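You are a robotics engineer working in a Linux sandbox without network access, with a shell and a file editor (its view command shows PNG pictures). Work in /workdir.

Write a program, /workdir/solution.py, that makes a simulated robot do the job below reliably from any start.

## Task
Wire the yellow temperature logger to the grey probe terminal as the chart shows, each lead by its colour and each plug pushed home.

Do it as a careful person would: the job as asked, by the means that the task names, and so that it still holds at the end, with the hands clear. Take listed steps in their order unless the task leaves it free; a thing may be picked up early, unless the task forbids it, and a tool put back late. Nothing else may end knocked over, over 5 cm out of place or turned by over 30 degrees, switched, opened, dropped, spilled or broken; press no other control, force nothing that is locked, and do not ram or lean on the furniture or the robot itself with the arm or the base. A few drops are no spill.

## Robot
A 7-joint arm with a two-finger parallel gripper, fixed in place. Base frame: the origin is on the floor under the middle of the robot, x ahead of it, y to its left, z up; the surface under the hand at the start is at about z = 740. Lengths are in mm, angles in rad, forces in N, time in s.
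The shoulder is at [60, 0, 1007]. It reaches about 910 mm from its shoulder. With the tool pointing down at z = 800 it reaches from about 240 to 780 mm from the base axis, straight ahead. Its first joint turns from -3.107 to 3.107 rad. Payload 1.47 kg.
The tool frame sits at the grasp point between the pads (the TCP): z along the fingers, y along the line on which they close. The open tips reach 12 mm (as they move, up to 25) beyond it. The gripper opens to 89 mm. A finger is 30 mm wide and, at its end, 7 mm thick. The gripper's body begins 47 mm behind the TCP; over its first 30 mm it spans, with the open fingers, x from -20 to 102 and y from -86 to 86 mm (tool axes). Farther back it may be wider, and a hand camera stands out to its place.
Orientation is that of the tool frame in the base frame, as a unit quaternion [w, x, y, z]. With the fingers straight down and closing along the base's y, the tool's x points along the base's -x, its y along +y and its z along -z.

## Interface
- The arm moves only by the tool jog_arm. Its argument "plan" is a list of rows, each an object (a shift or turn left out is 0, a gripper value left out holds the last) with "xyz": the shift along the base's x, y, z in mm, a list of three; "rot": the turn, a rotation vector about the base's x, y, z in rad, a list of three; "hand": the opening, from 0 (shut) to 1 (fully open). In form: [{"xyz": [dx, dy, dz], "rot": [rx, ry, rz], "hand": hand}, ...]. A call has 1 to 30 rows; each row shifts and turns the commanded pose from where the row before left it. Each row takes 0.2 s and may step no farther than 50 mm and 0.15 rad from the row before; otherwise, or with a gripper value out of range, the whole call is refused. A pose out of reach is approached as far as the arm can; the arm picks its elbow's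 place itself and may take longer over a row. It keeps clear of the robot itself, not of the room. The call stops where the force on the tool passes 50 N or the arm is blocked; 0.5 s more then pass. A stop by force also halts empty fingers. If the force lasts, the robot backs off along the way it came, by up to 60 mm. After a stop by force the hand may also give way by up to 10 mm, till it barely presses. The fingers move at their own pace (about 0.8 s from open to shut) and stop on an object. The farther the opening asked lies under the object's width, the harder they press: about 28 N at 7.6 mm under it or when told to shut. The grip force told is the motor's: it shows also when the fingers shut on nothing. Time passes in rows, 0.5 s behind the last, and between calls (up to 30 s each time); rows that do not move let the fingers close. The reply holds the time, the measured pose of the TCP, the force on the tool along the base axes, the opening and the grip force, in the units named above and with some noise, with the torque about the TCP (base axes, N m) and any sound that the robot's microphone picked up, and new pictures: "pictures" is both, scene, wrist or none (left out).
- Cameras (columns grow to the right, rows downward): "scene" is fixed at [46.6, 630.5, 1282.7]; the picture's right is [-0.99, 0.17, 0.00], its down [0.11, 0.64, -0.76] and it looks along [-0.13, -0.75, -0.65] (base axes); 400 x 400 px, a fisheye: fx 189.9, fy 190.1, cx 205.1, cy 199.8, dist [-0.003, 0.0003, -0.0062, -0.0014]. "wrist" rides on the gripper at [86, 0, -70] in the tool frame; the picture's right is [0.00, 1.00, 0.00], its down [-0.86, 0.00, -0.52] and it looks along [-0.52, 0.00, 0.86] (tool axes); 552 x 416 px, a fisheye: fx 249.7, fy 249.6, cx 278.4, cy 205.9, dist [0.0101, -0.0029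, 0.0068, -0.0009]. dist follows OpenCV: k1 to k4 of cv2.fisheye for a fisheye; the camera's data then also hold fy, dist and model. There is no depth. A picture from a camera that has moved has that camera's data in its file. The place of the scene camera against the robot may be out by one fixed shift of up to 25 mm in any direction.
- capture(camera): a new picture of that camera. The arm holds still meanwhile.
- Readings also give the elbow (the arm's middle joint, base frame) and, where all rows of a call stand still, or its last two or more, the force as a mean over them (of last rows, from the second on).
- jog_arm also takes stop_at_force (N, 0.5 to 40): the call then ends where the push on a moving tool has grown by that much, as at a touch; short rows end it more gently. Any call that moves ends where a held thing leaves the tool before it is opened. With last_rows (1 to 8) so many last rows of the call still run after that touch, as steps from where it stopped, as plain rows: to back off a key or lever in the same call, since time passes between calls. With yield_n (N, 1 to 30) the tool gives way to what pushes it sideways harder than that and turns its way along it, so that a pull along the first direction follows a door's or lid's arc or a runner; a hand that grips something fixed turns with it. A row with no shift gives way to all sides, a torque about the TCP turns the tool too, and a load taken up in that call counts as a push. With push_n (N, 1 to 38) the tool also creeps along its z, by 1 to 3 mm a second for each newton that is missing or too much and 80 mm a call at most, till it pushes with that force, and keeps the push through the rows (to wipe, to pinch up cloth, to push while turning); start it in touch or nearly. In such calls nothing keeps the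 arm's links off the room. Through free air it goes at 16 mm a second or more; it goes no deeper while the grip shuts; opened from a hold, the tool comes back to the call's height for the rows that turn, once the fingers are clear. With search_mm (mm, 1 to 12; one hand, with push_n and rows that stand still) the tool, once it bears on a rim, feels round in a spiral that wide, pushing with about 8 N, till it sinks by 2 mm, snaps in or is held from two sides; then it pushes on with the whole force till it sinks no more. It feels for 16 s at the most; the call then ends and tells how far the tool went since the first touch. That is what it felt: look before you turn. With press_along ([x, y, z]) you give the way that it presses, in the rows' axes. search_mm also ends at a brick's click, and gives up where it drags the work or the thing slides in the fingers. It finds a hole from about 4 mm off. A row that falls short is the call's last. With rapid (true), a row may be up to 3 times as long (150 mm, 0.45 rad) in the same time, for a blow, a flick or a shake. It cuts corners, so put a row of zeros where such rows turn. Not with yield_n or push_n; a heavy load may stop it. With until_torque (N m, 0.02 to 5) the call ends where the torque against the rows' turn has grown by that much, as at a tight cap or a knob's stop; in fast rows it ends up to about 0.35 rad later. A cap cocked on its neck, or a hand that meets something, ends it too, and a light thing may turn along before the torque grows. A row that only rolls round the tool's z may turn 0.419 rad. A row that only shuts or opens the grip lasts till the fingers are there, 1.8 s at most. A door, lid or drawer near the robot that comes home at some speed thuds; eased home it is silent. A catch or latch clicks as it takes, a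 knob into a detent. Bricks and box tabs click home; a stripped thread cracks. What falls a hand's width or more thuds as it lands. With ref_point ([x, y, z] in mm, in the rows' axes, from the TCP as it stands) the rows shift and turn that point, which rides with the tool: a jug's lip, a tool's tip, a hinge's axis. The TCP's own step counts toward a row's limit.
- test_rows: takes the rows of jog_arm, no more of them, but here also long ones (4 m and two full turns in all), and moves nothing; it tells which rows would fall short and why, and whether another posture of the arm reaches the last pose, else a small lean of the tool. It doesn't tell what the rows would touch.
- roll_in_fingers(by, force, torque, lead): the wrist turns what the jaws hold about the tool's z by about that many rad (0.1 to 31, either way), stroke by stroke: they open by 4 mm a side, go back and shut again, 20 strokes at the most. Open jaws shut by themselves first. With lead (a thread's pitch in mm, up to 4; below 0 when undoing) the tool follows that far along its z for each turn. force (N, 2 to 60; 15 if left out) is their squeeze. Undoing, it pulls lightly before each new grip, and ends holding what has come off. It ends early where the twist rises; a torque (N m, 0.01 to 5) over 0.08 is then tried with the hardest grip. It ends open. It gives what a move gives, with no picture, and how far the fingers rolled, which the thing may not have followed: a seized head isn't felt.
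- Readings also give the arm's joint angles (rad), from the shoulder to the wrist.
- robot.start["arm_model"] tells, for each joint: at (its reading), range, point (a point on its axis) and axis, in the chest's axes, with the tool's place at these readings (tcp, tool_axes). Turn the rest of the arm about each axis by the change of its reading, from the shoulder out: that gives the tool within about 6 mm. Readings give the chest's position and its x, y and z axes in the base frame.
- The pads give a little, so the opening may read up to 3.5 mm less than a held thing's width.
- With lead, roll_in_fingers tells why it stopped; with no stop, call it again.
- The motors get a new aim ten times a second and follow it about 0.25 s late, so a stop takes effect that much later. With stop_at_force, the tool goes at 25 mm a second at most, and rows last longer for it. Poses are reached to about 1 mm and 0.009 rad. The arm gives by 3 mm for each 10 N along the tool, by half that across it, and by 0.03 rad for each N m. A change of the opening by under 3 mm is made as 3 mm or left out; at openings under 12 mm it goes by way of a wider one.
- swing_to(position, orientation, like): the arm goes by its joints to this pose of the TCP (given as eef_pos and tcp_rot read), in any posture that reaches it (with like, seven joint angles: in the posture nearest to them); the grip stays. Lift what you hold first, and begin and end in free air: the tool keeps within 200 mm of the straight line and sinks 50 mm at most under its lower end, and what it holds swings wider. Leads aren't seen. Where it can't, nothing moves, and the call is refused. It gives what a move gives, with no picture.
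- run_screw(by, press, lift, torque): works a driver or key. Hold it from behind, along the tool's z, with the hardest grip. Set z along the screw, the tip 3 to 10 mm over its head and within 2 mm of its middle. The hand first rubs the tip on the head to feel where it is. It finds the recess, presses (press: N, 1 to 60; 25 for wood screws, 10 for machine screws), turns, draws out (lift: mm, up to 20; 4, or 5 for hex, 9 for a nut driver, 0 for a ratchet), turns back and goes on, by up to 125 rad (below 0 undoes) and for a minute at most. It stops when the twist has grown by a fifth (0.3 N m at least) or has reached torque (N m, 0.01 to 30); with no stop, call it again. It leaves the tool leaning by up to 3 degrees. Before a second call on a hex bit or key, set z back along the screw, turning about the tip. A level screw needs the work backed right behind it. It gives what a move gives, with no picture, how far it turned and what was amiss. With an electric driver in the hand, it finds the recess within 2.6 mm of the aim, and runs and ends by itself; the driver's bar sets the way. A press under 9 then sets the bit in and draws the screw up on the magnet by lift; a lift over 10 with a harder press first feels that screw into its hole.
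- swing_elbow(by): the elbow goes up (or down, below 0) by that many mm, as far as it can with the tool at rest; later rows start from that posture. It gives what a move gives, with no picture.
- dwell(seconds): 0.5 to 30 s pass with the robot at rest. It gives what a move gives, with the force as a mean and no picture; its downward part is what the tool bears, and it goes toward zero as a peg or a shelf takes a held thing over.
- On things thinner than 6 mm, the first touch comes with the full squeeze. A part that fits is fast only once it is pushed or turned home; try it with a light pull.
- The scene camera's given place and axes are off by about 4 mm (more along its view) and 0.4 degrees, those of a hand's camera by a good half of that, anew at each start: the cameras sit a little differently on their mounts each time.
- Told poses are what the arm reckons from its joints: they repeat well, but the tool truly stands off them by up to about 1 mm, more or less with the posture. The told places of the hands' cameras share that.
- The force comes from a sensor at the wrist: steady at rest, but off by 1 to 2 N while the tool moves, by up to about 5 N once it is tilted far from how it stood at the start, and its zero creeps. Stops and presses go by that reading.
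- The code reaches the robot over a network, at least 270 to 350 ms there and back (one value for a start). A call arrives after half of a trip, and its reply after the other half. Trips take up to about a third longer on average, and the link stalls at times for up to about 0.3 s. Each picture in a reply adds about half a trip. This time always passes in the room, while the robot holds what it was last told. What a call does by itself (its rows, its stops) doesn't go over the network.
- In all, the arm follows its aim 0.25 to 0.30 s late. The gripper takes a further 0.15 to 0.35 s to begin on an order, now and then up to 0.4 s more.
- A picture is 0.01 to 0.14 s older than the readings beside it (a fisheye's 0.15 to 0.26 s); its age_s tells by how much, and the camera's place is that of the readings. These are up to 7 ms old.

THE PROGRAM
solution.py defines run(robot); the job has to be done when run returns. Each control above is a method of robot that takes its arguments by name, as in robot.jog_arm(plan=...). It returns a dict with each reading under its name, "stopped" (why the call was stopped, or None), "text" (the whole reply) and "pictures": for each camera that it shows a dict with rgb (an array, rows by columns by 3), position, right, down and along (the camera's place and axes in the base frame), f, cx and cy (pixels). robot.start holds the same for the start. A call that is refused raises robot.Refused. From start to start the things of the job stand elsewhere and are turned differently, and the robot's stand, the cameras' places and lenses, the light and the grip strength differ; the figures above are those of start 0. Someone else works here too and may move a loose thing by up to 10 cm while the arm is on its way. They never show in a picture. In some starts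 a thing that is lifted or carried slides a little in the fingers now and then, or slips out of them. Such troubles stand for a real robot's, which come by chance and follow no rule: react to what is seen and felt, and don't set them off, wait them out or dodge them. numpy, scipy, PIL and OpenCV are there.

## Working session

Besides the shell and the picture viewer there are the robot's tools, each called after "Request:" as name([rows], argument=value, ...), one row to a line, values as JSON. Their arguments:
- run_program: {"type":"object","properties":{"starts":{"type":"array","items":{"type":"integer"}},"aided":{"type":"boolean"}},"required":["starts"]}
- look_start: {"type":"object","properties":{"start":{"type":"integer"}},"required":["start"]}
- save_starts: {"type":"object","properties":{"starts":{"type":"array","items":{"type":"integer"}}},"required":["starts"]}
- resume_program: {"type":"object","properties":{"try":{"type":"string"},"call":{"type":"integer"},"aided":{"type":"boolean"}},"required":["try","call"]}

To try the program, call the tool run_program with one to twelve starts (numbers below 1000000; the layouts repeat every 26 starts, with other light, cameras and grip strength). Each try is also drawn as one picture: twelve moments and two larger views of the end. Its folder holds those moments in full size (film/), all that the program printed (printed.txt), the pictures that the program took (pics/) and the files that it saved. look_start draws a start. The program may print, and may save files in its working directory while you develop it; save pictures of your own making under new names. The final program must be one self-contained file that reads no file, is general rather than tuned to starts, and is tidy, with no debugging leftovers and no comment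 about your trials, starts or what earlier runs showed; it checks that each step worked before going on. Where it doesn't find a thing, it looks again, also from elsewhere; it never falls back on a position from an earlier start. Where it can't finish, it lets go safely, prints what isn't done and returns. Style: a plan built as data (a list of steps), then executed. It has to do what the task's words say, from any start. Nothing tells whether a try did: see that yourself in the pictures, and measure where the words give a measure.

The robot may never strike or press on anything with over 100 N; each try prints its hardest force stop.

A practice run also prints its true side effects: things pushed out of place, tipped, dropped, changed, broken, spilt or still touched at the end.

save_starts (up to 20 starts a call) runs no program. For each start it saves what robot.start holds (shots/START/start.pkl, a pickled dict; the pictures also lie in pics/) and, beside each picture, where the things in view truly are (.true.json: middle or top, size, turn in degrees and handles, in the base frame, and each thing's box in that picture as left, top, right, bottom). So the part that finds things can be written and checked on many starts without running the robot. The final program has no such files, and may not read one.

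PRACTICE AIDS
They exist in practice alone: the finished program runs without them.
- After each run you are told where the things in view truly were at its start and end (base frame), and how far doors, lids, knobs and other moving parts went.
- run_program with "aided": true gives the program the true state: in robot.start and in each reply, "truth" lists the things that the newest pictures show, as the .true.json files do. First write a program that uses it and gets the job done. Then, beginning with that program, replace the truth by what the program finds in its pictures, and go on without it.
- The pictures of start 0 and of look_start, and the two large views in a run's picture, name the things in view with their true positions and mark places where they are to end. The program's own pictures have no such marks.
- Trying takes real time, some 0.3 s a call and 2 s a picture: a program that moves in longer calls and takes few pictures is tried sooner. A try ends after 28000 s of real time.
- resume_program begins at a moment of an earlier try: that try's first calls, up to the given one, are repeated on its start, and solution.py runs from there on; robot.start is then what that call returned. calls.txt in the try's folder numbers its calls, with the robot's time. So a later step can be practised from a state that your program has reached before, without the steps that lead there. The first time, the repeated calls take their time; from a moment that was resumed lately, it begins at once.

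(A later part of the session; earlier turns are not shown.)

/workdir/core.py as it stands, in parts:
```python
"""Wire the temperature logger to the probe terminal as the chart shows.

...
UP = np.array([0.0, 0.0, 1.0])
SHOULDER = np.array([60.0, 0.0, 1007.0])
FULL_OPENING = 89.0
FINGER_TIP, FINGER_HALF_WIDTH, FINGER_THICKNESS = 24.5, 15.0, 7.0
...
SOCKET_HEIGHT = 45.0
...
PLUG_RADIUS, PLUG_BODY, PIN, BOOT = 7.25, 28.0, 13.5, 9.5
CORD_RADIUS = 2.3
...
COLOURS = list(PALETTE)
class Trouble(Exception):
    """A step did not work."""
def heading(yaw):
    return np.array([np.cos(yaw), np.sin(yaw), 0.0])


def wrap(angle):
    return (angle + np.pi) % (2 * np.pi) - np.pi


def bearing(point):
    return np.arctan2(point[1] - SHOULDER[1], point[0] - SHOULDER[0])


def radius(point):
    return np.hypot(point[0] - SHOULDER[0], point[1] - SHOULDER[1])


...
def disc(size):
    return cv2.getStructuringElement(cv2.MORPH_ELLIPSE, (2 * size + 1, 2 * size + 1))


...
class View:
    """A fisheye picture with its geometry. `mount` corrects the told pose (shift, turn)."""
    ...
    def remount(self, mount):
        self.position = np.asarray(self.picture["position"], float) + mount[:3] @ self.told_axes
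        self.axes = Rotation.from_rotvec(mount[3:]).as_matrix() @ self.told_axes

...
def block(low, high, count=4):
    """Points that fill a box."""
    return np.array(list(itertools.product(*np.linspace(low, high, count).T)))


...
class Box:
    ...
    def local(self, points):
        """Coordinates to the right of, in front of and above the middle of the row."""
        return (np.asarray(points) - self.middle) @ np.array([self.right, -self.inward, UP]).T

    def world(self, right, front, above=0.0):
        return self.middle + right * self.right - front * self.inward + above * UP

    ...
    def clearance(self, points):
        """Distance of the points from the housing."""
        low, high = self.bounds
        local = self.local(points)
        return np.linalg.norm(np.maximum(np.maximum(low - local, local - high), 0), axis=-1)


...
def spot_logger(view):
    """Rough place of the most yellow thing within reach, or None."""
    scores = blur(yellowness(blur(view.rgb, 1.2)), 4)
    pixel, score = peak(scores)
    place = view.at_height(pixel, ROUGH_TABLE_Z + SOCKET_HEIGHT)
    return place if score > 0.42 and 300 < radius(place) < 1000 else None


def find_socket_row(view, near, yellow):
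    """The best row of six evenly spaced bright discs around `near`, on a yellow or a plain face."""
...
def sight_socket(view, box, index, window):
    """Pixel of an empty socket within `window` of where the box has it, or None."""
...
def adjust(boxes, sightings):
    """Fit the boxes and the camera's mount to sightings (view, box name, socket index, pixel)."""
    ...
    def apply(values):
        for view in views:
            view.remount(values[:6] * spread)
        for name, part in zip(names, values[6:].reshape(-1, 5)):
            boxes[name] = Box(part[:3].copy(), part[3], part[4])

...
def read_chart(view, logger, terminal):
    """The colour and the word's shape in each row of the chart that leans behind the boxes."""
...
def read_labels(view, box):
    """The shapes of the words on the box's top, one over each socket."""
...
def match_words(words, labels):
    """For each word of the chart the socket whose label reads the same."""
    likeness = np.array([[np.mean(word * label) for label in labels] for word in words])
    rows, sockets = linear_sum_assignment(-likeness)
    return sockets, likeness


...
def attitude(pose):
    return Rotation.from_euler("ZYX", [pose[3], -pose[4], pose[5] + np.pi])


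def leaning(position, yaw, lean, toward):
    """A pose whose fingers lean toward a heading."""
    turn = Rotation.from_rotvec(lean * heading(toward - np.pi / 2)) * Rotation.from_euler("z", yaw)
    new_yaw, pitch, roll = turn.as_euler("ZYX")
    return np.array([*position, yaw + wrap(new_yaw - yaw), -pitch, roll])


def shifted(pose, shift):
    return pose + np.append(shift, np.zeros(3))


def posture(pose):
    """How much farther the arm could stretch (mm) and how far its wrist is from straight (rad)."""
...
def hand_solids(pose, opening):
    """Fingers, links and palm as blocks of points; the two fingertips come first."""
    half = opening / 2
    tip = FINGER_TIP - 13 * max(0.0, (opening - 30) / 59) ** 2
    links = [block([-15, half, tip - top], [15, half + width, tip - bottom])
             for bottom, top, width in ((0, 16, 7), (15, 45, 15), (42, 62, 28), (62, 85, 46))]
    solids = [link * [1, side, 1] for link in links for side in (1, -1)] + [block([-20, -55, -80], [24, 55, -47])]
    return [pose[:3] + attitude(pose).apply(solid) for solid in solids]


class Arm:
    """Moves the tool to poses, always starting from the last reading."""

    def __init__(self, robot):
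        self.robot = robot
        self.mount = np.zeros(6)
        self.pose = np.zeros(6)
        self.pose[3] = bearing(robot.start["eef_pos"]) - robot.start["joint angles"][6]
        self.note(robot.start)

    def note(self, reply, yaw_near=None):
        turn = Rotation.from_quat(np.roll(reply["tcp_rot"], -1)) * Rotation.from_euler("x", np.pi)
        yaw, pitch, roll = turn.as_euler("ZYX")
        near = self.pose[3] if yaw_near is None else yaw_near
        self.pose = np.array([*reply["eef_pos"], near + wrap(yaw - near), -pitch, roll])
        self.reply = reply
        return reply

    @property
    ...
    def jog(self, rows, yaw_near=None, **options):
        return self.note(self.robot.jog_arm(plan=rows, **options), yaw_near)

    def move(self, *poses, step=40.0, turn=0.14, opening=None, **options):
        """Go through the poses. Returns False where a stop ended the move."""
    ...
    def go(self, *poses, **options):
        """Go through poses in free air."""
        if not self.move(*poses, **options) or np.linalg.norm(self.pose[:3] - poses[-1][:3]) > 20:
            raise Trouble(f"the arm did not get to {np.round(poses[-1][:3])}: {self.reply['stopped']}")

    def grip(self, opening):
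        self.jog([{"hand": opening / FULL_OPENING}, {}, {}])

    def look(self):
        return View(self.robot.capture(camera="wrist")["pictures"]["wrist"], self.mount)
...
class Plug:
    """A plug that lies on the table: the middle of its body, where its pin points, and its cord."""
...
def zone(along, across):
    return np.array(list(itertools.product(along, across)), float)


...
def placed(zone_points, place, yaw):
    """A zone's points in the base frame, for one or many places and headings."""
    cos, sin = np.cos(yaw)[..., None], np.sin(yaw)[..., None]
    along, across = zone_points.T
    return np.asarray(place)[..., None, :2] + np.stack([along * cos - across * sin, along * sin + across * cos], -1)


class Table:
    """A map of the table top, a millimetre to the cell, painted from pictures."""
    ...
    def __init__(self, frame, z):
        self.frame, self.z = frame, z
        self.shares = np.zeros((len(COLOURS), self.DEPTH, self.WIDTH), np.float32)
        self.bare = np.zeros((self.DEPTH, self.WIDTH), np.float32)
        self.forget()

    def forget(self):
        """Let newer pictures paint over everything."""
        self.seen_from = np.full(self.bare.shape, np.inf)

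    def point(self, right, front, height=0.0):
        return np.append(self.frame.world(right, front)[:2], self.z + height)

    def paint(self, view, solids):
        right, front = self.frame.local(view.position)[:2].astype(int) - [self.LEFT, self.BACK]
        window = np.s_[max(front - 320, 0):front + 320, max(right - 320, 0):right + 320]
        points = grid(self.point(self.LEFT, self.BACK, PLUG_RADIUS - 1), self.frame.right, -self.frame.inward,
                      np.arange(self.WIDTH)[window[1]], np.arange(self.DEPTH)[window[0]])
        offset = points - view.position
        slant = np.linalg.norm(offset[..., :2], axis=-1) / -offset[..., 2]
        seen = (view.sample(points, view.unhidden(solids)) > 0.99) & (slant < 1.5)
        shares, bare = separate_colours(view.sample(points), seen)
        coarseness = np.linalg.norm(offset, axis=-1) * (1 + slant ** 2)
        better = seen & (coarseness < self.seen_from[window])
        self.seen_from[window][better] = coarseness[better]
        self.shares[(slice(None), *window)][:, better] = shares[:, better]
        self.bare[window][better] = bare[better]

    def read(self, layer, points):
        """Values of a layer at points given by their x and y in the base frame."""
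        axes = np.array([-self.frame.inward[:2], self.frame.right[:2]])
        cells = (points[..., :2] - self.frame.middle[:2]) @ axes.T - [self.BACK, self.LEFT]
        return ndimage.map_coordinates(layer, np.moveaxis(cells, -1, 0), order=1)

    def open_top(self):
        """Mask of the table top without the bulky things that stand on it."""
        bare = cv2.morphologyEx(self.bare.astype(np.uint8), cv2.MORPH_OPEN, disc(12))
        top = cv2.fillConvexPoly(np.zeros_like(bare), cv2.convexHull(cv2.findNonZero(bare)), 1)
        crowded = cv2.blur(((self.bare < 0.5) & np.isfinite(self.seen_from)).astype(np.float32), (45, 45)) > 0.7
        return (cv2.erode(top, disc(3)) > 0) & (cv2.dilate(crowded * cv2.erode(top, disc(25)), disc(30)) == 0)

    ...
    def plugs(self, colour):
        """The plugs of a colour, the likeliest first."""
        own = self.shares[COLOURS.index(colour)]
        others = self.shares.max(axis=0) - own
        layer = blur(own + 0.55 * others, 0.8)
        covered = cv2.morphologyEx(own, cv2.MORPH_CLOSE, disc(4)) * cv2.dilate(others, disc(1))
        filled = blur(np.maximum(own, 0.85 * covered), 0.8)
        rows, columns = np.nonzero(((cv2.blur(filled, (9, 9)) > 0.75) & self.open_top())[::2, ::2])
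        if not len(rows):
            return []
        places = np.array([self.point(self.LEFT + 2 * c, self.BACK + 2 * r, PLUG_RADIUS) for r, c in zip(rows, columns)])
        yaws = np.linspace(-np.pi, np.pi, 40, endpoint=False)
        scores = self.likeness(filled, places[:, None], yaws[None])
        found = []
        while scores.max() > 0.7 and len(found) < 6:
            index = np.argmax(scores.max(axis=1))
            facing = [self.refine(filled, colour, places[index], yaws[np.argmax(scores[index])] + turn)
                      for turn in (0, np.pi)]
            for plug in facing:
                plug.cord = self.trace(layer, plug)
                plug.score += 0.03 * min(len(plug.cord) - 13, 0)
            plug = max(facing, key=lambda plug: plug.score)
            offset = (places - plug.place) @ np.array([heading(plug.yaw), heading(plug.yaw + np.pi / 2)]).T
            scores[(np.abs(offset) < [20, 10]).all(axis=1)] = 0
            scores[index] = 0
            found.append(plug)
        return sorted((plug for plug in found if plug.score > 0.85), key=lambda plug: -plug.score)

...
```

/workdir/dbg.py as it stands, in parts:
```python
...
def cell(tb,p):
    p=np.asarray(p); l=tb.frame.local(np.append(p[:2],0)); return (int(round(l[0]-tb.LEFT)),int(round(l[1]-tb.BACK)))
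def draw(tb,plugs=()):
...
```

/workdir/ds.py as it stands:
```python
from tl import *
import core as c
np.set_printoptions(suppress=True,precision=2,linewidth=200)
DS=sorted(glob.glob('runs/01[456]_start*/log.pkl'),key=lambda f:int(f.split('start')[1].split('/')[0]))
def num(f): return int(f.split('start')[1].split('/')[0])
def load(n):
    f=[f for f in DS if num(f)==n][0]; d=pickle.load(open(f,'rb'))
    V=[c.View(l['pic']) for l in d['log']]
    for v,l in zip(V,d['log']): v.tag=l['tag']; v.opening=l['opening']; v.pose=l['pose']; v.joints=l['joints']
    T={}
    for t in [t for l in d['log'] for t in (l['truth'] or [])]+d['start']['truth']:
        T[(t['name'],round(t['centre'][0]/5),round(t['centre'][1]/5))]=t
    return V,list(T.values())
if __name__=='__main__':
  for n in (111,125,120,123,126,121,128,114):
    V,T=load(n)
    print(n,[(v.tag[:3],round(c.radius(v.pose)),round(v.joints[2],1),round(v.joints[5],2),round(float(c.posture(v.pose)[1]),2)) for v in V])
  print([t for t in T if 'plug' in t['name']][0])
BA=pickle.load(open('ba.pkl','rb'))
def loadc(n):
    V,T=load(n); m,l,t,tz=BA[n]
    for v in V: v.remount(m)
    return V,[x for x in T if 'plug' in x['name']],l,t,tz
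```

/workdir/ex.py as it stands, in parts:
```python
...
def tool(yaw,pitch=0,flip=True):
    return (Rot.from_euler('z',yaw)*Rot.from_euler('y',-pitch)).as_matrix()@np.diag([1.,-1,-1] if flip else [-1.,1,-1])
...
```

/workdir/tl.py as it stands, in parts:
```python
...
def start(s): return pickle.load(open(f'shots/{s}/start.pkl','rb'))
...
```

```bash
cd /workdir && python3 - <<'E'
s=open('src/30_arm.py').read()
s=s.replace('''    """Fingers, links and palm as blocks of points; the two fingertips come first."""''','''    """Fingers, links and palm as blocks of points."""''')
s=s.replace('''class Arm:
''','''def camera_solid(pose):
    return pose[:3] + attitude(pose).apply(block([24, -30, -90], [102, 30, -50], 6))


def reachable(pose):
    spare, bend = posture(pose)
    return spare > 13 and bend > 0.3 and radius(pose) > 240 and abs(pose[3] - bearing(pose)) < 2.85


def fingertips_at(place, yaw, pitch, ahead, below):
    """The pose with the fingertips' front corner ahead of a place and their lowest corner below it."""
    along = ahead - FINGER_TIP * np.sin(pitch) - FINGER_HALF_WIDTH * np.cos(pitch)
    height = FINGER_TIP * np.cos(pitch) + FINGER_HALF_WIDTH * np.sin(pitch) - below
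    position = place + along * heading(yaw) + height * UP
    return np.array([*position, bearing(position) + wrap(yaw - bearing(position)), pitch, 0.0])


class Arm:
''')
s=s.replace('''        self.mount = np.zeros(6)
        self.pose = np''','''        self.mount = np.zeros(6)
        self.sounds = ""
        self.pose = np''')
s=s.replace('''        self.reply = reply
''','''        self.reply = reply
        self.sounds += str(reply.get("heard", ""))
''')
s=s.rstrip()+'''

    def press(self, direction, point, force, rows=8, **options):
        """Push along a direction with a point that rides on the tool."""
        self.jog([{}] * rows, push_n=force, press_along=direction.tolist(),
                 ref_point=(point - self.pose[:3]).tolist(), **options)


'''
open('src/30_arm.py','w').write(s)
s=open('src/20_boxes.py').read()
open('src/20_boxes.py','w').write(s.rstrip()+'\n\n\n')
s=open('src/10_view.py').read()
open('src/10_view.py','w').write(s.rstrip()+'\n\n')
E
cat > src/50_grasp.py <<'E'
# ---------------------------------------------------------------- planning grasps

PITCHES = (0.0, 0.2, 0.38, 0.5)
GRIP_AHEAD, GRIP_BELOW = PLUG_BODY / 2 - 3, PLUG_RADIUS - 1.3


@dataclass
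class End:
    """One end of a lead: the socket that is to take it, and whether it sits there."""
    colour: str
    box: str
    index: int
    home: bool = False


@dataclass
class Grasp:
    pose: np.ndarray
    opening: float
    clutter: float
    cost: float = 0.0
    plug: Plug = None
    end: End = None
    drag_to: np.ndarray = None


class Scene:
    """What is known of the boxes, the wiring and the table, and where the hand fits among them."""

    def __init__(self):
        self.boxes, self.ends, self.table = {}, [], None

    def open_ends(self, colour=None):
        return [end for end in self.ends if not end.home and colour in (None, end.colour)]

    def socket(self, end):
        return self.boxes[end.box].socket(end.index)

    def seat(self, end, pitch, gap):
        """The pose that holds a plug in line with its socket, its body a gap short of the face."""
        box = self.boxes[end.box]
        return fingertips_at(self.socket(end) - (gap + PLUG_BODY / 2) * box.inward, box.yaw, pitch, GRIP_AHEAD, GRIP_BELOW)

    def solids(self):
        """Both housings and the plugs that stand out of them."""
        solids = [solid for box in self.boxes.values() for solid in box.solids()]
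        for end in self.ends:
            if end.home:
                box = self.boxes[end.box]
                solids.append(self.socket(end) + block([-9, 0, -9], [9, 40, 9], 2) @ [box.right, -box.inward, UP])
        return solids

    def admits(self, pose, opening):
        """Whether the hand can come straight down to a pose."""
        if not reachable(pose):
            return False
        points = np.concatenate(hand_solids(pose, opening) + [camera_solid(pose)])
        low = points[points[:, 2] < self.table.z + SOCKET_HEIGHT + 12]
        for end in self.ends:
            right, front, _ = self.boxes[end.box].local(low - self.socket(end) + self.boxes[end.box].middle).T
            if end.home and np.any((np.abs(right) < 11) & (front > 0) & (front < 50)):
                return False
        return all(box.clearance(points).min() > 3 for box in self.boxes.values())

    def straddle(self, place, yaw, ahead, half_width):
        """How to set the fingers down beside a thing: sideways shift, opening, and the area of clutter under them."""
        along = np.arange(ahead - 2 * FINGER_HALF_WIDTH - 1, ahead + 1.5)
        across = half_width + np.arange(2.5, 15.0)
        gaps, clutter = [], 0.0
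        for side in (1, -1):
            taken = 1 - self.table.read(self.table.bare, placed(zone(along, side * across), place, np.array(yaw)))
            taken = taken.reshape(len(along), -1).sum(axis=0)
            gap = min((5.5, 4.5, 3.5, 2.5, 1.5), key=lambda gap: taken[across < half_width + gap + 9].sum() - gap)
            gaps.append(gap)
            clutter += taken[across < half_width + gap + 8].sum()
        return (gaps[0] - gaps[1]) / 2 * heading(yaw + np.pi / 2), 2 * half_width + sum(gaps), clutter

    def plug_grasp(self, plug, end):
        """A grasp of the plug that also suits its socket, or None."""
        shift, opening, clutter = self.straddle(plug.place, plug.yaw, GRIP_AHEAD, PLUG_RADIUS)
        own = self.table.shares[COLOURS.index(plug.colour)]
        clutter += np.sum(self.table.read(self.table.shares.max(axis=0) - own,
                                          placed(zone(range(-12, 13), range(-5, 6)), plug.place, np.array(plug.yaw))))
        for pitch in PITCHES:
            pose = fingertips_at(plug.place + shift, plug.yaw, pitch, GRIP_AHEAD, GRIP_BELOW)
            if reachable(self.seat(end, pitch, -3)) and self.admits(pose, opening):
                return Grasp(pose, opening, clutter, plug=plug, end=end)
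        return None

    def free_plugs(self, colour):
        return self.table.plugs(colour)[:len(self.open_ends(colour))]

    def plug_grasps(self, plugs):
        """Grasps for the loose plugs of one colour. Cheap ones lie on top, or where wired leads will hang."""
        grasps = []
        logger = self.boxes["logger"]
        plugs = sorted(plugs, key=lambda plug: logger.local(plug.place)[0])
        for plug, end in itertools.product(plugs, self.open_ends(plugs[0].colour) if plugs else []):
            grasp = self.plug_grasp(plug, end)
            if grasp is None:
                continue
            right, front, _ = logger.local(plug.place)
            under_leads = -3 * logger.pitch < right < logger.local(self.boxes["terminal"].socket(5))[0] + 20
            grasp.cost = (front if under_leads else 250) + 5 * grasp.clutter + 500 * max(1.2 - plug.score, 0)
            if len(self.open_ends(plug.colour)) == 1:
                grasp.cost -= 1000
            for twin in plugs:
                grasp.cost += 10 * self.table.buried(twin)
                if twin is not plug:
                    grasp.cost += 2 * max(np.linalg.norm(twin.place - self.socket(end)) - 330, 0)
                    grasp.cost += 100 * ((plug is plugs[0]) != (end.box == "logger"))
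            grasps.append(grasp)
        return grasps

    def cord_grasps(self, plug):
        """Ways to draw a plug by its cord to a roomier place."""
        room = self.table.room_without(plug)
        grasps = []
        for i in range(6, min(len(plug.cord) - 3, 36), 2):
            place, chord = np.append(plug.cord[i], self.table.z), plug.cord[i - 3] - plug.cord[i + 3]
            yaw = np.arctan2(chord[1], chord[0])
            shift, opening, clutter = self.straddle(place, yaw, FINGER_HALF_WIDTH, 5.0)
            poses = [fingertips_at(place + shift, yaw, pitch, FINGER_HALF_WIDTH, 0.0) for pitch in PITCHES[:2]]
            pose = next((pose for pose in poses if self.admits(pose, opening)), None)
            if pose is None:
                continue
            for turn, length in itertools.product(np.linspace(-1.2, 1.2, 7), (40, 70, 100, 140)):
                drag_to = shifted(pose, 20 * UP - length * heading(yaw + turn)) + [0, 0, 0, 0.7 * turn, 0, 0]
                trailing = plug.place.copy()
                for hand in np.linspace(place, place - length * heading(yaw + turn), 8):
                    trail = (trailing - hand) * [1, 1, 0]
                    trailing -= trail * max(1 - (5 * i + PLUG_BODY / 2) / np.linalg.norm(trail), 0)
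                new_yaw = np.arctan2(trail[1], trail[0])
                space = self.table.read(room, placed(zone([-16, -3, 10], [0]), trailing, np.array(new_yaw))).min()
                cost = 3 * clutter - 5 * min(space, 32) + 0.15 * length + 1.5 * i + 8 * abs(turn) + 60 * pose[4]
                grasps.append(Grasp(pose, opening, clutter, cost, Plug(plug.colour, trailing, new_yaw, 0), drag_to=drag_to))
        for grasp in sorted(grasps, key=lambda grasp: grasp.cost):
            after = fingertips_at(grasp.plug.place, grasp.plug.yaw, 0.2, GRIP_AHEAD, GRIP_BELOW)
            if self.table.covers(grasp.drag_to) and self.admits(grasp.drag_to, 20) and self.admits(after, 40):
                return [grasp]
        return []


E
python3 - <<'E'
s=open('/workdir/src/40_table.py').read()
s=s.replace('''    def read(self, layer, points):
        """Values of a layer at points given by their x and y in the base frame."""
        axes = np.array([-self.frame.inward[:2], self.frame.right[:2]])
        cells = (points[..., :2] - self.frame.middle[:2]) @ axes.T - [self.BACK, self.LEFT]
        return ndimage.map_coordinates(layer, np.moveaxis(cells, -1, 0), order=1)
''','''    def cells(self, points):
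        """Row and column of points given by their x and y in the base frame."""
        axes = np.array([-self.frame.inward[:2], self.frame.right[:2]])
        return (points[..., :2] - self.frame.middle[:2]) @ axes.T - [self.BACK, self.LEFT]

    def read(self, layer, points):
        return ndimage.map_coordinates(layer, np.moveaxis(self.cells(points), -1, 0), order=1)

    def covers(self, point):
        """Whether a point is over the open top, well inside its edges."""
        return self.read(self.open_top, placed(zone([-20, 20], [-20, 20]), point, np.array(0.0))).all()

    def room_without(self, plug=None):
        """Each cell's distance from the nearest thing, leaving out one plug and its cord."""
        free = cv2.medianBlur(self.bare.astype(np.uint8), 3)
        if plug is not None:
            line = np.vstack([(plug.place + 27 * heading(plug.yaw))[:2], plug.cord])
            line = self.cells(line)[:, ::-1].round().astype(np.int32)
            cv2.polylines(free, [line], False, 1, 9)
            cv2.polylines(free, [line[:2]], False, 1, 19)
        return cv2.distanceTransform(free * self.open_top, cv2.DIST_L2, 3)

    def buried(self, plug):
        """How many points of a plug's cord lie under other leads."""
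        own = self.shares[COLOURS.index(plug.colour)]
        return np.sum(self.read(self.shares.max(axis=0) - own, plug.cord) > 0.5)
''')
s=s.replace("    def open_top(self):","    def find_open_top(self):").replace("return (cv2.erode(top, disc(3)) > 0) & (cv2.dilate(crowded * cv2.erode(top, disc(25)), disc(30)) == 0)","return cv2.erode(top, disc(3)) * (cv2.dilate(crowded * cv2.erode(top, disc(25)), disc(30)) == 0)")
s=s.replace("& self.open_top())[::2","* self.open_top)[::2")
s=s.replace("((self.bare < 0.5) & np.isfinite(self.seen_from))","((self.bare < 0.5) & self.painted)")
s=s.replace("        self.bare[window][better] = bare[better]\n","        self.bare[window][better] = bare[better]\n        self.painted[window] |= better\n        self.open_top = self.find_open_top()\n")
s=s.replace("        self.forget()\n","        self.painted = np.zeros(self.bare.shape, bool)\n        self.open_top = np.zeros(self.bare.shape, np.uint8)\n        self.forget()\n",1)
open('/workdir/src/40_table.py','w').write(s)
E
cat > src/60_job.py <<'E'
# ---------------------------------------------------------------- the job

LOOK_HEIGHT, CARRY_HEIGHT = 135.0, 75.0


class Job:
    """The steps of the plan. Each raises Trouble unless it has seen or felt that it worked."""

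    def __init__(self, robot):
        self.arm = Arm(robot)
        self.scene = Scene()
        self.views = []
        self.side = np.sign(self.arm.pose[3] - bearing(self.arm.pose))
        self.start_view = View(robot.start["pictures"]["wrist"])
        self.chart = None
        self.setbacks = []

    # ------------------------------------------------------------ looking

    def look_back(self, position, lean, toward):
        """A picture with the camera on the robot's side of the hand, which looks outward."""
        around = np.clip(self.side * (toward - bearing(position)) + np.pi, 2.0, 2.45)
        self.arm.go(leaning(position, bearing(position) + self.side * around, lean, toward))
        self.views.append(self.arm.look())
        return self.views[-1]

    def look_down(self, place, yaw):
        """A picture from over a place on the table, painted into the map."""
        yaw = bearing(place) + np.clip(wrap(yaw - bearing(place)), -2.6, 2.6)
        position = np.append(place[:2], self.scene.table.z + LOOK_HEIGHT) - 75 * heading(yaw)
        poses = [np.array([*position, yaw, pitch, 0.0]) for pitch in (0.3, 0.1, 0.5)]
        self.arm.go(next(filter(reachable, poses), poses[0]), opening=FULL_OPENING)
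        if self.arm.opening < FULL_OPENING - 3:
            self.arm.grip(FULL_OPENING)
        view = self.arm.look()
        self.scene.table.paint(view, hand_solids(self.arm.pose, self.arm.opening) + self.scene.solids())
        return view

    def survey(self, spots):
        """Paint the map anew from these spots, given to the right and in front of the logger."""
        table = self.scene.table
        places = [table.point(*spot) for spot in spots]
        if np.linalg.norm(places[0] - self.arm.pose[:3]) > np.linalg.norm(places[-1] - self.arm.pose[:3]):
            places.reverse()
        return [self.look_down(place, table.frame.yaw) for place in places]

    def fit_boxes(self):
        """Place the sockets and the camera's mount by all pictures so far."""
        boxes = self.scene.boxes
        for window in (14, 5, 3):
            sightings = [(view, name, index, sight_socket(view, boxes[name], index, window))
                         for view in self.views for name in boxes for index in range(6)]
            sightings = [sighting for sighting in sightings if sighting[3] is not None]
            if len({sighting[1:3] for sighting in sightings}) < 12:
                raise Trouble("not all twelve sockets were seen")
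            mount, error = adjust(boxes, sightings)
            for view in self.views:
                view.remount(mount)
        if error > 0.6:
            raise Trouble("the pictures disagree about the sockets")
        self.arm.mount = mount

    # ------------------------------------------------------------ steps

    def find_logger(self, attempt):
        near = None if attempt else spot_logger(self.start_view)
        for turn in (0.0, -0.7, 0.7, -1.4, 1.4):
            if near is None:
                near = spot_logger(self.look_back(SHOULDER + 380 * heading(turn) + 40 * UP, 0.1, turn))
        if near is None:
            raise Trouble("nothing yellow is in view")
        for short, z in ((230, 960), (150, 900)):
            view = self.look_back(np.append(near[:2], z) - short * heading(bearing(near)), 0.25, bearing(near))
            near = spot_logger(view)
            if near is None:
                break
            logger = find_socket_row(view, near, yellow=True)
            if logger is not None:
                self.scene.boxes["logger"] = logger
                return
        raise Trouble("the logger's sockets were not found")

    def find_terminal(self, attempt):
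        boxes = self.scene.boxes
        logger, front, above = boxes["logger"], 70 + 25 * attempt, 115 + 10 * attempt
        self.views = self.views[-1:]
        self.look_back(logger.world(0, front, above), 0.35, logger.yaw)
        view = self.look_back(logger.world(270, front, above), 0.35, logger.yaw)
        terminal = find_socket_row(view, logger.world(300, 0), yellow=False)
        if terminal is None:
            raise Trouble("the terminal's sockets were not found")
        boxes["terminal"] = terminal
        self.fit_boxes()

    def read_wiring(self, attempt):
        logger, terminal = self.scene.boxes["logger"], self.scene.boxes["terminal"]
        clearing = logger.world(120, 190, 200)
        self.arm.go(np.array([*clearing, self.arm.pose[3], 0, 0])) if attempt else None
        view = self.look_back(logger.world((200, 130, 250)[attempt % 3], 10, 285), 0.55, logger.yaw)
        self.arm.go(np.array([*clearing, self.arm.pose[3], 0, 0]), np.array([*clearing, logger.yaw, 0, 0]))
        colours, words, _ = read_chart(view, logger, terminal)
        self.arm.go(np.array([*terminal.world(-15 * attempt, 60, 95), terminal.yaw, 0.3, 0]))
        sockets, likeness = match_words(words, read_labels(self.arm.look(), terminal))
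        if np.any(likeness.argmax(axis=1) != sockets) or likeness[range(6), sockets].min() < 0.45:
            raise Trouble("the chart's words do not match the terminal's labels")
        self.scene.ends = [End(colour, box, index) for channel, (colour, socket) in enumerate(zip(colours, sockets))
                           for box, index in (("logger", channel), ("terminal", socket))]

    def map_table(self, attempt):
        logger = self.scene.boxes["logger"]
        self.scene.table = table = Table(logger, logger.middle[2] - SOCKET_HEIGHT)
        self.views += self.survey(SURVEY)
        self.fit_boxes()
        room = table.room_without()
        spots = [table.point(right, front) for right in range(-100, 400, 10) for front in range(130, 260, 10)]
        spot = spots[np.argmax(table.read(room, np.array(spots)))]
        pose = fingertips_at(spot, logger.yaw, 0.0, FINGER_HALF_WIDTH, 0.0)
        self.arm.go(shifted(pose, 90 * UP), opening=2 * PLUG_RADIUS)
        self.arm.go(shifted(pose, 12 * UP), step=20)
        touched = not self.arm.move(shifted(pose, -8 * UP), step=0.8, stop_at_force=2.5)
        height = self.arm.pose[2] - FINGER_TIP
        self.rise()
        if not touched or abs(height - table.z) > 7:
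            raise Trouble("the table was not felt where it should be")
        table.z = height

    def wire_one_end(self, attempt):
        """Bring one more plug home, drawing plugs clear by their cords where none can be taken."""
        for _ in range(6):
            grasp = self.choose_grasp()
            try:
                if grasp.end is None:
                    self.tug(grasp)
                    continue
                self.pick(grasp)
                self.carry(grasp)
                self.insert(grasp)
                grasp.end.home = True
                return
            except Trouble:
                self.setbacks.append(grasp.pose)
                self.set_down(grasp)
                raise
            finally:
                self.rise()
                self.scene.table.forget()
        raise Trouble("no plug came free")

    # ------------------------------------------------------------ choosing

    def choose_grasp(self):
        """The best grasp, confirmed by a picture from straight above it."""
        scene = self.scene
        colours = {end.colour for end in scene.open_ends()}
        plugs = {}
        for spots in (SURVEY, WIDER_SURVEY):
            if sum(plug.score > 1 for found in plugs.values() for plug in found) < len(scene.open_ends()):
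                self.survey(spots)
                plugs = {colour: scene.free_plugs(colour) for colour in colours}
        looked = []
        for _ in range(8):
            grasp = self.best_grasp(plugs)
            if any(np.linalg.norm((grasp.pose - pose)[:2]) < 25 for pose in looked):
                return grasp
            looked.append(grasp.pose)
            colour = grasp.plug.colour
            self.look_down(grasp.pose[:3] + 4 * heading(grasp.pose[3]), grasp.pose[3])
            plugs[colour] = scene.free_plugs(colour)
        raise Trouble("no plug stands up to a closer look")

    def best_grasp(self, plugs):
        def failures(grasp):
            return sum(np.linalg.norm((grasp.pose - pose)[:2]) < 12 for pose in self.setbacks)

        direct = [grasp for found in plugs.values() for grasp in self.scene.plug_grasps(found)]
        grasps = [grasp for grasp in direct if grasp.clutter < 15 and failures(grasp) < 2]
        if not grasps:
            grasps = [grasp for found in plugs.values() for plug in found for grasp in self.scene.cord_grasps(plug)]
        if not grasps + direct:
            raise Trouble("no loose plug is in reach")
        return min(grasps or direct, key=lambda grasp: grasp.cost + 200 * failures(grasp))

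    # ------------------------------------------------------------ handling

    def rise(self):
        height = self.scene.table.z + LOOK_HEIGHT - self.arm.pose[2]
        if height > 5:
            self.arm.move(shifted(self.arm.pose, min(height, 25) * UP), shifted(self.arm.pose, height * UP), step=25)

    def lower_onto(self, grasp, beyond):
        """Set the open fingers down at a grasp; they may meet the table, but nothing higher."""
        arm = self.arm
        arm.go(np.array([*grasp.pose[:2], arm.pose[2], *grasp.pose[3:]]), opening=grasp.opening)
        arm.go(shifted(grasp.pose, 60 * UP), step=20)
        arm.go(shifted(grasp.pose, 24 * UP), step=15)
        if not arm.move(shifted(grasp.pose, 6 * UP), step=3, stop_at_force=3):
            raise Trouble("the fingers came down on something")
        if not arm.move(shifted(grasp.pose, -beyond * UP), step=1, stop_at_force=2.5):
            if arm.pose[2] > grasp.pose[2] + 2.5:
                raise Trouble("the fingers came down on a cord")
            arm.move(shifted(arm.pose, 0.6 * UP))

    def pick(self, grasp):
        self.lower_onto(grasp, 0.0)
        self.arm.grip(0.0)
        if abs(self.arm.opening - 2 * PLUG_RADIUS) > 2.5:
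            raise Trouble(f"the fingers closed to {self.arm.opening} mm, not on a plug alone")

    def tug(self, grasp):
        arm = self.arm
        self.lower_onto(grasp, 2.0)
        arm.grip(0.0)
        if not 1 < arm.opening < 4 * CORD_RADIUS:
            raise Trouble(f"the fingers closed to {arm.opening} mm, not on a cord")
        arm.move(shifted(arm.pose, 20 * UP), grasp.drag_to, step=5, stop_at_force=5)
        arm.grip(20.0)

    def carry(self, grasp):
        """Draw the plug out backward, lift it and bring it in front of its socket."""
        arm, logger = self.arm, self.scene.boxes["logger"]
        pitch = grasp.pose[4]
        lifted = shifted(grasp.pose, 6 * UP)
        drawn = shifted(lifted, -20 * heading(grasp.pose[3]))
        raised = shifted(drawn, (CARRY_HEIGHT - PLUG_RADIUS - 6) * UP)
        outside = shifted(raised, -max(80 - logger.local(raised[:3])[1], 0) * logger.inward)
        staging = shifted(self.scene.seat(grasp.end, pitch, 100), (CARRY_HEIGHT - SOCKET_HEIGHT) * UP)
        arm.go(lifted, drawn, raised, outside, staging, step=20, turn=0.12, stop_at_force=8)
        if arm.opening < 2 * PLUG_RADIUS - 2.5:
            raise Trouble("the plug slipped out")
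        self.check_hold(grasp, arm.look())

    def check_hold(self, grasp, view):
        pass

    def insert(self, grasp):
        arm, scene, end = self.arm, self.scene, grasp.end
        pitch, inward, socket = grasp.pose[4], scene.boxes[end.box].inward, scene.socket(end)

        def gap():
            return (scene.seat(end, pitch, 0) - arm.pose)[:3] @ inward

        arm.go(shifted(scene.seat(end, pitch, PIN + 10), (CARRY_HEIGHT - SOCKET_HEIGHT) * UP), step=20)
        for offset in (0, 3, -3):
            arm.go(shifted(scene.seat(end, pitch, PIN + 8), offset * UP), step=10)
            arm.move(shifted(scene.seat(end, pitch, 3), offset * UP), step=1.2, stop_at_force=3)
            if gap() > 9:
                arm.press(inward, socket, 9, rows=2, search_mm=5)
            if gap() < 9:
                break
        else:
            raise Trouble("the pin did not find the socket")
        arm.sounds = ""
        arm.press(inward, socket, 18, yield_n=1)
        width = arm.opening
        arm.grip(width + 8)
        if "snap" not in arm.sounds:
            self.push_from_behind(end, width)

    def push_from_behind(self, end, width):
        """Press a started plug home with the fingers forked over its boot."""
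        arm, box, socket = self.arm, self.scene.boxes[end.box], self.scene.socket(end)
        poses = [fingertips_at(socket, box.yaw, pitch, -PLUG_BODY - 13, 5 + 2 * FINGER_HALF_WIDTH * np.sin(pitch))
                 for pitch in PITCHES]
        pose = next((pose for pose in poses if reachable(shifted(pose, 18 * box.inward))), poses[-1])
        arm.go(pose, step=8, turn=0.08)
        arm.grip(0.62 * width)
        for force in (22, 27, 32, 38, 38):
            arm.press(box.inward, socket - (PLUG_BODY + 4) * box.inward, force, yield_n=1)
            if "snap" in arm.sounds:
                break
        arm.move(shifted(arm.pose, -8 * box.inward), step=4)
        arm.grip(width + 8)
        if "snap" not in arm.sounds:
            raise Trouble("the plug did not snap home")

    def set_down(self, grasp):
        """Lay what the fingers hold back where it came from, and open them."""
        arm = self.arm
        if arm.reply["grip_force"] > 10 and arm.opening > 2 and arm.pose[2] > grasp.pose[2] + 10:
            height = grasp.pose[2] + CARRY_HEIGHT
            clear = shifted(arm.pose, -30 * heading(arm.pose[3]))
            back = shifted(grasp.pose, -20 * heading(grasp.pose[3]))
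            arm.move(clear, np.array([*clear[:2], height, *clear[3:]]), shifted(back, CARRY_HEIGHT * UP),
                     shifted(back, 5 * UP), step=10, stop_at_force=8)
        arm.grip(max(grasp.opening, arm.opening + 6))


SURVEY = [(-190, 60), (0, 95), (190, 95), (390, 90)]
WIDER_SURVEY = [(-200, -30), (-150, 230), (100, 230), (350, 230), (470, 20)]


def run(robot):
    job = Job(robot)
    plan = [("find the logger", job.find_logger, 3),
            ("find the probe terminal", job.find_terminal, 3),
            ("read the chart", job.read_wiring, 3),
            ("map the table", job.map_table, 2),
            *[(f"plug in end {number} of 12", job.wire_one_end, 6) for number in range(1, 13)]]
    for name, step, attempts in plan:
        for attempt in range(attempts):
            try:
                step(attempt)
                break
            except (Trouble, robot.Refused) as trouble:
                print(f"{name}: {trouble}")
        else:
            print(f"Not done: {name}")
            break
E
python3 build.py
cat > dev.py <<'E'
"""Development wrapper: logs calls and maps to files."""
import sys; sys.path.insert(0,'/workdir')
import core as c, dbg, numpy as np, cv2, pickle, time, traceback, functools
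np.set_printoptions(suppress=True,precision=1,linewidth=250)
LOG=None; N=[0]; STATE={}; T0=time.time()
def log(*a):
    global LOG
    if LOG is None: LOG=open('log.txt','w')
    print(*a,file=LOG,flush=True)
class Spy:
    def __init__(s,r): s.r=r; s.start=r.start; s.Refused=r.Refused; s.n=0; s.pics=[]; s.truth=None
    def jog_arm(s,plan,**k):
        r=s.r.jog_arm(plan=plan,**k); s.n+=1; s.last=r
        j=STATE.get('job'); b=j and j.scene.boxes.get('logger')
        loc=b.local(r['eef_pos']) if b else np.array(r['eef_pos'])
        extra=' '.join(f'{a}={np.round(v,1)}' for a,v in k.items() if a not in('press_along','ref_point'))
        log(f'   #{s.n} t={r["clock"]:.0f} rows={len(plan)} {extra} -> {loc} w={r["grip_width"]} F={np.array(r.get("mean force",r["wrist_force"]))}',('HEARD '+str(r['heard'])) if 'heard' in r else '',('STOP '+str(r['stopped'])[:70]) if r['stopped'] else '',r.get('the tool went since the first touch',''))
        return r
    def capture(s,camera):
        r=s.r.capture(camera=camera); s.n+=1; s.truth=r.get('truth'); j=STATE['job']
        s.pics.append(dict(n=s.n,pic=r['pictures'][camera],truth=s.truth,pose=j.arm.pose.copy(),opening=j.arm.opening,where=STATE.get('where')))
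        log(f'   #{s.n} picture {len(s.pics)-1}')
        return r
def wrapm(name,after=None):
    f=getattr(c.Job,name,None)
    if f is None: return
    @functools.wraps(f)
    def g(self,*a,**k):
        STATE['job']=self; old=STATE.get('where'); STATE['where']=name
        log(f'{name} real={time.time()-T0:.0f}',*[desc(self,x) for x in a])
        try: r=f(self,*a,**k)
        except c.Trouble as e: log(f'!! {name}: {e}'); raise
        finally: STATE['where']=old
        if after: after(self,r,*a)
        return r
    setattr(c.Job,name,g)
def desc(job,x):
    if isinstance(x,c.Grasp):
        l=job.scene.boxes['logger']
        return f'[{x.plug.colour} at {l.local(x.pose[:3])[:2]} yaw {c.wrap(x.pose[3]-l.yaw):.2f} pitch {x.pose[4]} open {x.opening:.1f} clutter {x.clutter:.0f} score {x.plug.score:.2f} cost {x.cost:.0f} -> '+(f'{x.end.box}{x.end.index}]' if x.end else f'tug {l.local(x.drag_to[:3])[:2]}]')
    return x if isinstance(x,(int,float,c.End)) else ''
def drawmap(job,g):
    tb=job.scene.table; im=dbg.draw(tb,[p for k in {e.colour for e in job.scene.open_ends()} for p in job.scene.free_plugs(k)] if STATE.get('slow') else [g.plug])
    for s in c.hand_solids(g.pose,g.opening)[:2]:
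        cv2.polylines(im,[cv2.convexHull(np.array([dbg.cell(tb,p) for p in s],np.int32))],True,(0,255,255),1)
    if g.drag_to is not None: cv2.arrowedLine(im,dbg.cell(tb,g.pose[:3]),dbg.cell(tb,g.drag_to[:3]),(0,255,255),1)
    cv2.putText(im,f'{N[0]} #{STATE["spy"].n} {desc(job,g)}',(10,60),0,.5,(255,255,255)); cv2.imwrite(f'map{N[0]:02d}.png',im[40:540]); N[0]+=1
    STATE.setdefault('snaps',[]).append(pickle.dumps(dict(n=STATE['spy'].n,boxes=job.scene.boxes,ends=job.scene.ends,z=tb.z,frame=tb.frame,mount=job.arm.mount,grasp=g,npics=len(STATE['spy'].pics))))
    tr=STATE['spy'].truth
    if tr and g.end:
        t=min([t for t in tr if 'plug' in t['name']],key=lambda t:np.linalg.norm(np.array(t['centre'])-g.plug.place),default=None)
        if t: d=g.plug.place-t['centre']; log('   truth',t['name'],'along %.1f across %.1f z %.1f yaw %.1f tilt %s'%(d@c.heading(g.plug.yaw)+2.5,d@c.heading(g.plug.yaw+np.pi/2),d[2],(np.degrees(g.plug.yaw)-t['yaw'])%180-90,t.get('tilt')),'table',round(tb.z-t['foot_top_z'][0],1))
def held(job,r,g,v):
    tr=STATE['spy'].truth
    if tr:
        p=job.arm.pose; ex=p[:3]-(c.fingertips_at(np.zeros(3),p[3],g.pose[4],c.GRIP_AHEAD,c.GRIP_BELOW)[:3])
        t=min([t for t in tr if 'plug' in t['name']],key=lambda t:np.linalg.norm(np.array(t['centre'])-ex),default=None)
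        if t: d=t['centre']-ex; log('   held',t['name'],'along %.1f across %.1f z %.1f yaw %.1f tilt %s'%(d@c.heading(p[3])-2.5,d@c.heading(p[3]+np.pi/2),d[2],(t['yaw']-np.degrees(p[3]))%180-90,t.get('tilt')))
for n in 'find_logger find_terminal read_wiring map_table wire_one_end pick tug carry insert push_from_behind set_down inspect'.split(): wrapm(n)
wrapm('choose_grasp',drawmap); wrapm('check_hold',held)
def run(robot,body=None):
    spy=STATE['spy']=Spy(robot)
    try: (body or c.run)(spy)
    except Exception: log(traceback.format_exc()); print(traceback.format_exc()[-600:])
    j=STATE['job']
    print('HOME',sum(e.home for e in j.scene.ends),'sim',round(spy.last['clock']),'real',round(time.time()-T0),'calls',spy.n,'maps',N[0])
    pickle.dump(dict(pics=spy.pics,snaps=STATE.get('snaps')),open('log.pkl','wb'))
E
cat > solution.py <<'E'
import sys; sys.path.insert(0,'/workdir')
from dev import run
E
python3 -c "import dev"; python3 - <<'E'
from ds import *
import time
for n in (104,113,116,120,123):
    V,T,l,t,tz=loadc(n); sc=c.Scene(); sc.boxes={'logger':l,'terminal':t}; sc.table=c.Table(l,tz)
    sc.ends=[c.End(k,b,i) for ch,(k,s) in enumerate(zip(c.COLOURS,[1,0,3,4,5,2])) for b,i in(('logger',ch),('terminal',s))]
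    for v in V:
        if v.tag=='leads': sc.table.paint(v,c.hand_solids(v.pose,v.opening)+sc.solids())
    for k in c.COLOURS:
        t0=time.time();P=sc.free_plugs(k); G=sc.plug_grasps(P); t1=time.time(); C=sc.cord_grasps(P[0]); t2=time.time()
        print(n,k,'%.1f %.1f'%(t1-t0,t2-t1),[(g.end.box[0],round(g.clutter),float(g.pose[4]),round(g.cost)) for g in G],[(round(g.clutter),round(g.cost)) for g in C])
E
```

```text
104 blue 0.1 0.1 [('l', 0, 0.0, 121), ('t', 0, 0.0, 221), ('l', 86, 0.0, 680), ('t', 86, 0.0, 580)] [(0, -124)]
104 white 0.1 0.1 [('l', 0, 0.0, 368), ('t', 0, 0.0, 240), ('l', 137, 0.0, 955), ('t', 137, 0.0, 835)] [(0, -145)]
104 green 0.1 0.1 [('l', 0, 0.0, 250), ('t', 0, 0.2, 635)] [(0, -145)]
104 red 0.1 0.0 [('l', 89, 0.0, 888), ('t', 89, 0.2, 703), ('l', 0, 0.0, 476), ('t', 0, 0.2, 254)] [(0, -111)]
104 orange 0.1 0.1 [] [(0, -105)]
104 black 0.1 0.1 [('l', 0, 0.0, 162), ('t', 0, 0.0, 262)] [(3, -88)]
113 blue 0.1 0.1 [('l', 30, 0.2, 220), ('t', 30, 0.2, 320)] [(0, -109)]
113 white 0.1 0.1 [] [(0, -128)]
113 green 0.1 0.1 [('l', 0, 0.2, 290), ('t', 0, 0.2, 650), ('l', 11, 0.0, 447), ('t', 11, 0.0, 671)] [(0, -139)]
113 red 0.1 0.1 [('l', 0, 0.0, 456), ('t', 0, 0.0, 208), ('l', 148, 0.0, 1250), ('t', 148, 0.0, 1010)] [(0, -145)]
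113 orange 0.1 0.0 [('l', 0, 0.2, 484), ('t', 0, 0.2, 728)] [(0, -90)]
113 black 0.1 0.0 [('l', 0, 0.0, 181), ('t', 0, 0.0, 281), ('l', 0, 0.0, 263), ('t', 0, 0.0, 163)] [(0, -131)]
116 blue 0.1 0.1 [('l', 51, 0.2, 339), ('t', 51, 0.2, 439)] [(1, -109)]
116 white 0.1 0.0 [('l', 6, 0.0, 334), ('t', 6, 0.0, 312), ('l', 34, 0.0, 459), ('t', 34, 0.0, 337)] [(0, -78)]
116 green 0.1 0.1 [('l', 0, 0.0, 250), ('t', 0, 0.0, 673), ('l', 0, 0.0, 350), ('t', 0, 0.0, 670)] [(0, -139)]
116 red 0.1 0.1 [('l', 0, 0.0, 472), ('t', 0, 0.0, 340)] [(0, -131)]
116 orange 0.1 0.1 [('l', 99, 0.0, 697), ('t', 99, 0.0, 952)] [(0, -100)]
116 black 0.1 0.1 [] [(0, -128)]
120 blue 0.1 0.1 [('l', 126, 0.0, 852), ('t', 126, 0.0, 752)] [(1, -132)]
120 white 0.1 0.1 [] [(0, -8)]
120 green 0.1 0.1 [('l', 0, 0.0, 390), ('t', 0, 0.0, 711), ('l', 53, 0.0, 636), ('t', 53, 0.0, 1002)] [(0, -137)]
120 red 0.1 0.1 [('l', 1, 0.0, 415), ('t', 1, 0.0, 245), ('l', 121, 0.0, 1123), ('t', 121, 0.0, 915)] [(0, -135)]
120 orange 0.1 0.1 [] [(0, -105)]
120 black 0.1 0.1 [('l', 0, 0.0, 110), ('t', 0, 0.0, 210)] [(46, 10)]
123 blue 0.1 0.0 [('l', 42, 0.2, 305), ('t', 42, 0.2, 405), ('l', 0, 0.0, 252), ('t', 0, 0.0, 209)] [(0, -109)]
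123 white 0.1 0.1 [('l', 56, 0.0, 559), ('t', 56, 0.0, 921)] [(88, 318)]
123 green 0.1 0.1 [('l', 11, 0.0, 303), ('t', 11, 0.0, 656)] [(0, -137)]
123 red 0.1 0.1 [('l', 2, 0.0, 558), ('t', 2, 0.0, 262)] [(0, -136)]
123 orange 0.1 0.1 [('l', 0, 0.2, 168), ('t', 0, 0.2, 289)] [(0, -142)]
123 black 0.1 0.1 [] [(0, -99)]
```

```bash
cd /workdir && cat > t14.py <<'E'
from ds import *
for n,k in ((104,'orange'),(113,'white'),(120,'white'),(116,'black'),(123,'black'),(113,'blue')):
    V,T,l,t,tz=loadc(n); sc=c.Scene(); sc.boxes={'logger':l,'terminal':t}; sc.table=c.Table(l,tz)
    sc.ends=[c.End(k,b,i) for ch,(k,s) in enumerate(zip(c.COLOURS,[1,0,3,4,5,2])) for b,i in(('logger',ch),('terminal',s))]
    for v in V:
        if v.tag=='leads': sc.table.paint(v,c.hand_solids(v.pose,v.opening)+sc.solids())
    for p in sc.free_plugs(k):
        s=''
        for pitch in (0,.2,.38,.5,.65):
            pose=c.fingertips_at(p.place,p.yaw,pitch,11,6)
            s+=' | %.0f %.2f %s'%(*c.posture(pose),[round(min(b.clearance(x).min() for b in (l,t))) for x in c.hand_solids(pose,24)[::2]+[c.camera_solid(pose)]])
        print(n,k,l.local(p.place)[:2].round(),round(p.yaw-l.yaw,2),s)
E
python3 t14.py
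```

```text
104 orange [131.  43.] 0.27  | 126 0.78 [31, 30, 22, 17, 9, 0] | 167 0.52 [31, 32, 30, 29, 23, 0] | 198 0.29 [31, 34, 37, 39, 35, 9] | 215 0.13 [31, 35, 41, 45, 43, 19] | 232 -0.06 [31, 37, 46, 53, 52, 32]
104 orange [84. 57.] 0.26  | 156 0.72 [41, 39, 36, 32, 24, 0] | 199 0.44 [41, 42, 44, 45, 38, 0] | 232 0.20 [41, 45, 51, 55, 51, 12] | 251 0.03 [41, 46, 56, 62, 59, 23] | 269 -0.18 [41, 48, 61, 70, 69, 37]
113 white [341.  83.] -0.18  | 223 0.61 [74, 74, 74, 74, 53, 0] | 274 0.29 [74, 77, 82, 86, 67, 4] | 314 -0.01 [74, 80, 89, 97, 80, 24] | 336 -0.23 [74, 81, 94, 103, 88, 39] | 355 -0.51 [74, 83, 99, 111, 98, 57]
113 white [314.  99.] -0.16  | 238 0.59 [90, 90, 90, 90, 71, 0] | 289 0.27 [90, 93, 98, 102, 85, 14] | 329 -0.03 [90, 95, 105, 113, 98, 37] | 350 -0.25 [90, 97, 110, 119, 106, 52] | 370 -0.53 [90, 99, 115, 127, 115, 70]
120 white [313.  77.] -0.2  | 254 0.54 [69, 69, 69, 69, 47, 0] | 305 0.22 [69, 71, 77, 81, 61, 6] | 344 -0.09 [69, 74, 84, 91, 73, 24] | 365 -0.31 [69, 76, 88, 98, 81, 37] | 383 -0.60 [69, 77, 93, 105, 91, 54]
120 white [285. 100.] -0.55  | 276 0.51 [96, 96, 96, 96, 54, 0] | 320 0.25 [96, 99, 104, 107, 66, 16] | 352 0.00 [96, 101, 110, 116, 77, 37] | 369 -0.17 [96, 103, 114, 122, 84, 50] | 385 -0.39 [96, 104, 118, 128, 92, 67]
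116 black [230.  39.] -0.59  | 174 0.69 [36, 36, 36, 36, 0, 0] | 215 0.42 [36, 39, 43, 47, 4, 0] | 247 0.19 [36, 41, 49, 55, 14, 6] | 264 0.03 [36, 42, 53, 61, 21, 15] | 281 -0.17 [36, 44, 57, 68, 30, 23]
116 black [186.  23.] -0.36  | 155 0.72 [17, 17, 17, 17, 0, 0] | 201 0.43 [17, 20, 25, 29, 11, 0] | 237 0.16 [17, 22, 32, 39, 13, 3] | 256 -0.02 [17, 24, 36, 45, 19, 10] | 275 -0.25 [17, 26, 41, 52, 27, 21]
123 black [216.  63.] 0.33  | 257 0.56 [46, 43, 39, 33, 26, 0] | 306 0.26 [46, 46, 47, 45, 39, 3] | 344 -0.03 [46, 48, 54, 55, 51, 17] | 365 -0.24 [46, 50, 58, 61, 59, 29] | 384 -0.51 [46, 52, 63, 69, 68, 43]
123 black [261.  23.] -0.3  | 216 0.62 [16, 16, 16, 16, 0, 0] | 266 0.31 [16, 19, 24, 28, 1, 0] | 306 0.01 [16, 21, 31, 38, 13, 5] | 328 -0.20 [16, 23, 35, 44, 21, 9] | 347 -0.47 [16, 24, 40, 52, 30, 19]
113 blue [ 6. 72.] -0.77  | 113 0.82 [72, 72, 72, 72, 19, 0] | 123 0.76 [72, 74, 78, 81, 29, 3] | 127 0.73 [72, 76, 83, 88, 38, 20] | 128 0.73 [72, 77, 86, 93, 44, 32] | 127 0.73 [72, 78, 90, 99, 51, 44]
113 blue [65. 23.] -0.31  | 101 0.85 [16, 16, 16, 16, 0, 0] | 138 0.60 [16, 19, 24, 28, 1, 0] | 166 0.39 [16, 21, 31, 38, 13, 2] | 182 0.25 [16, 23, 35, 44, 21, 7] | 198 0.08 [16, 24, 40, 52, 30, 18]
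```

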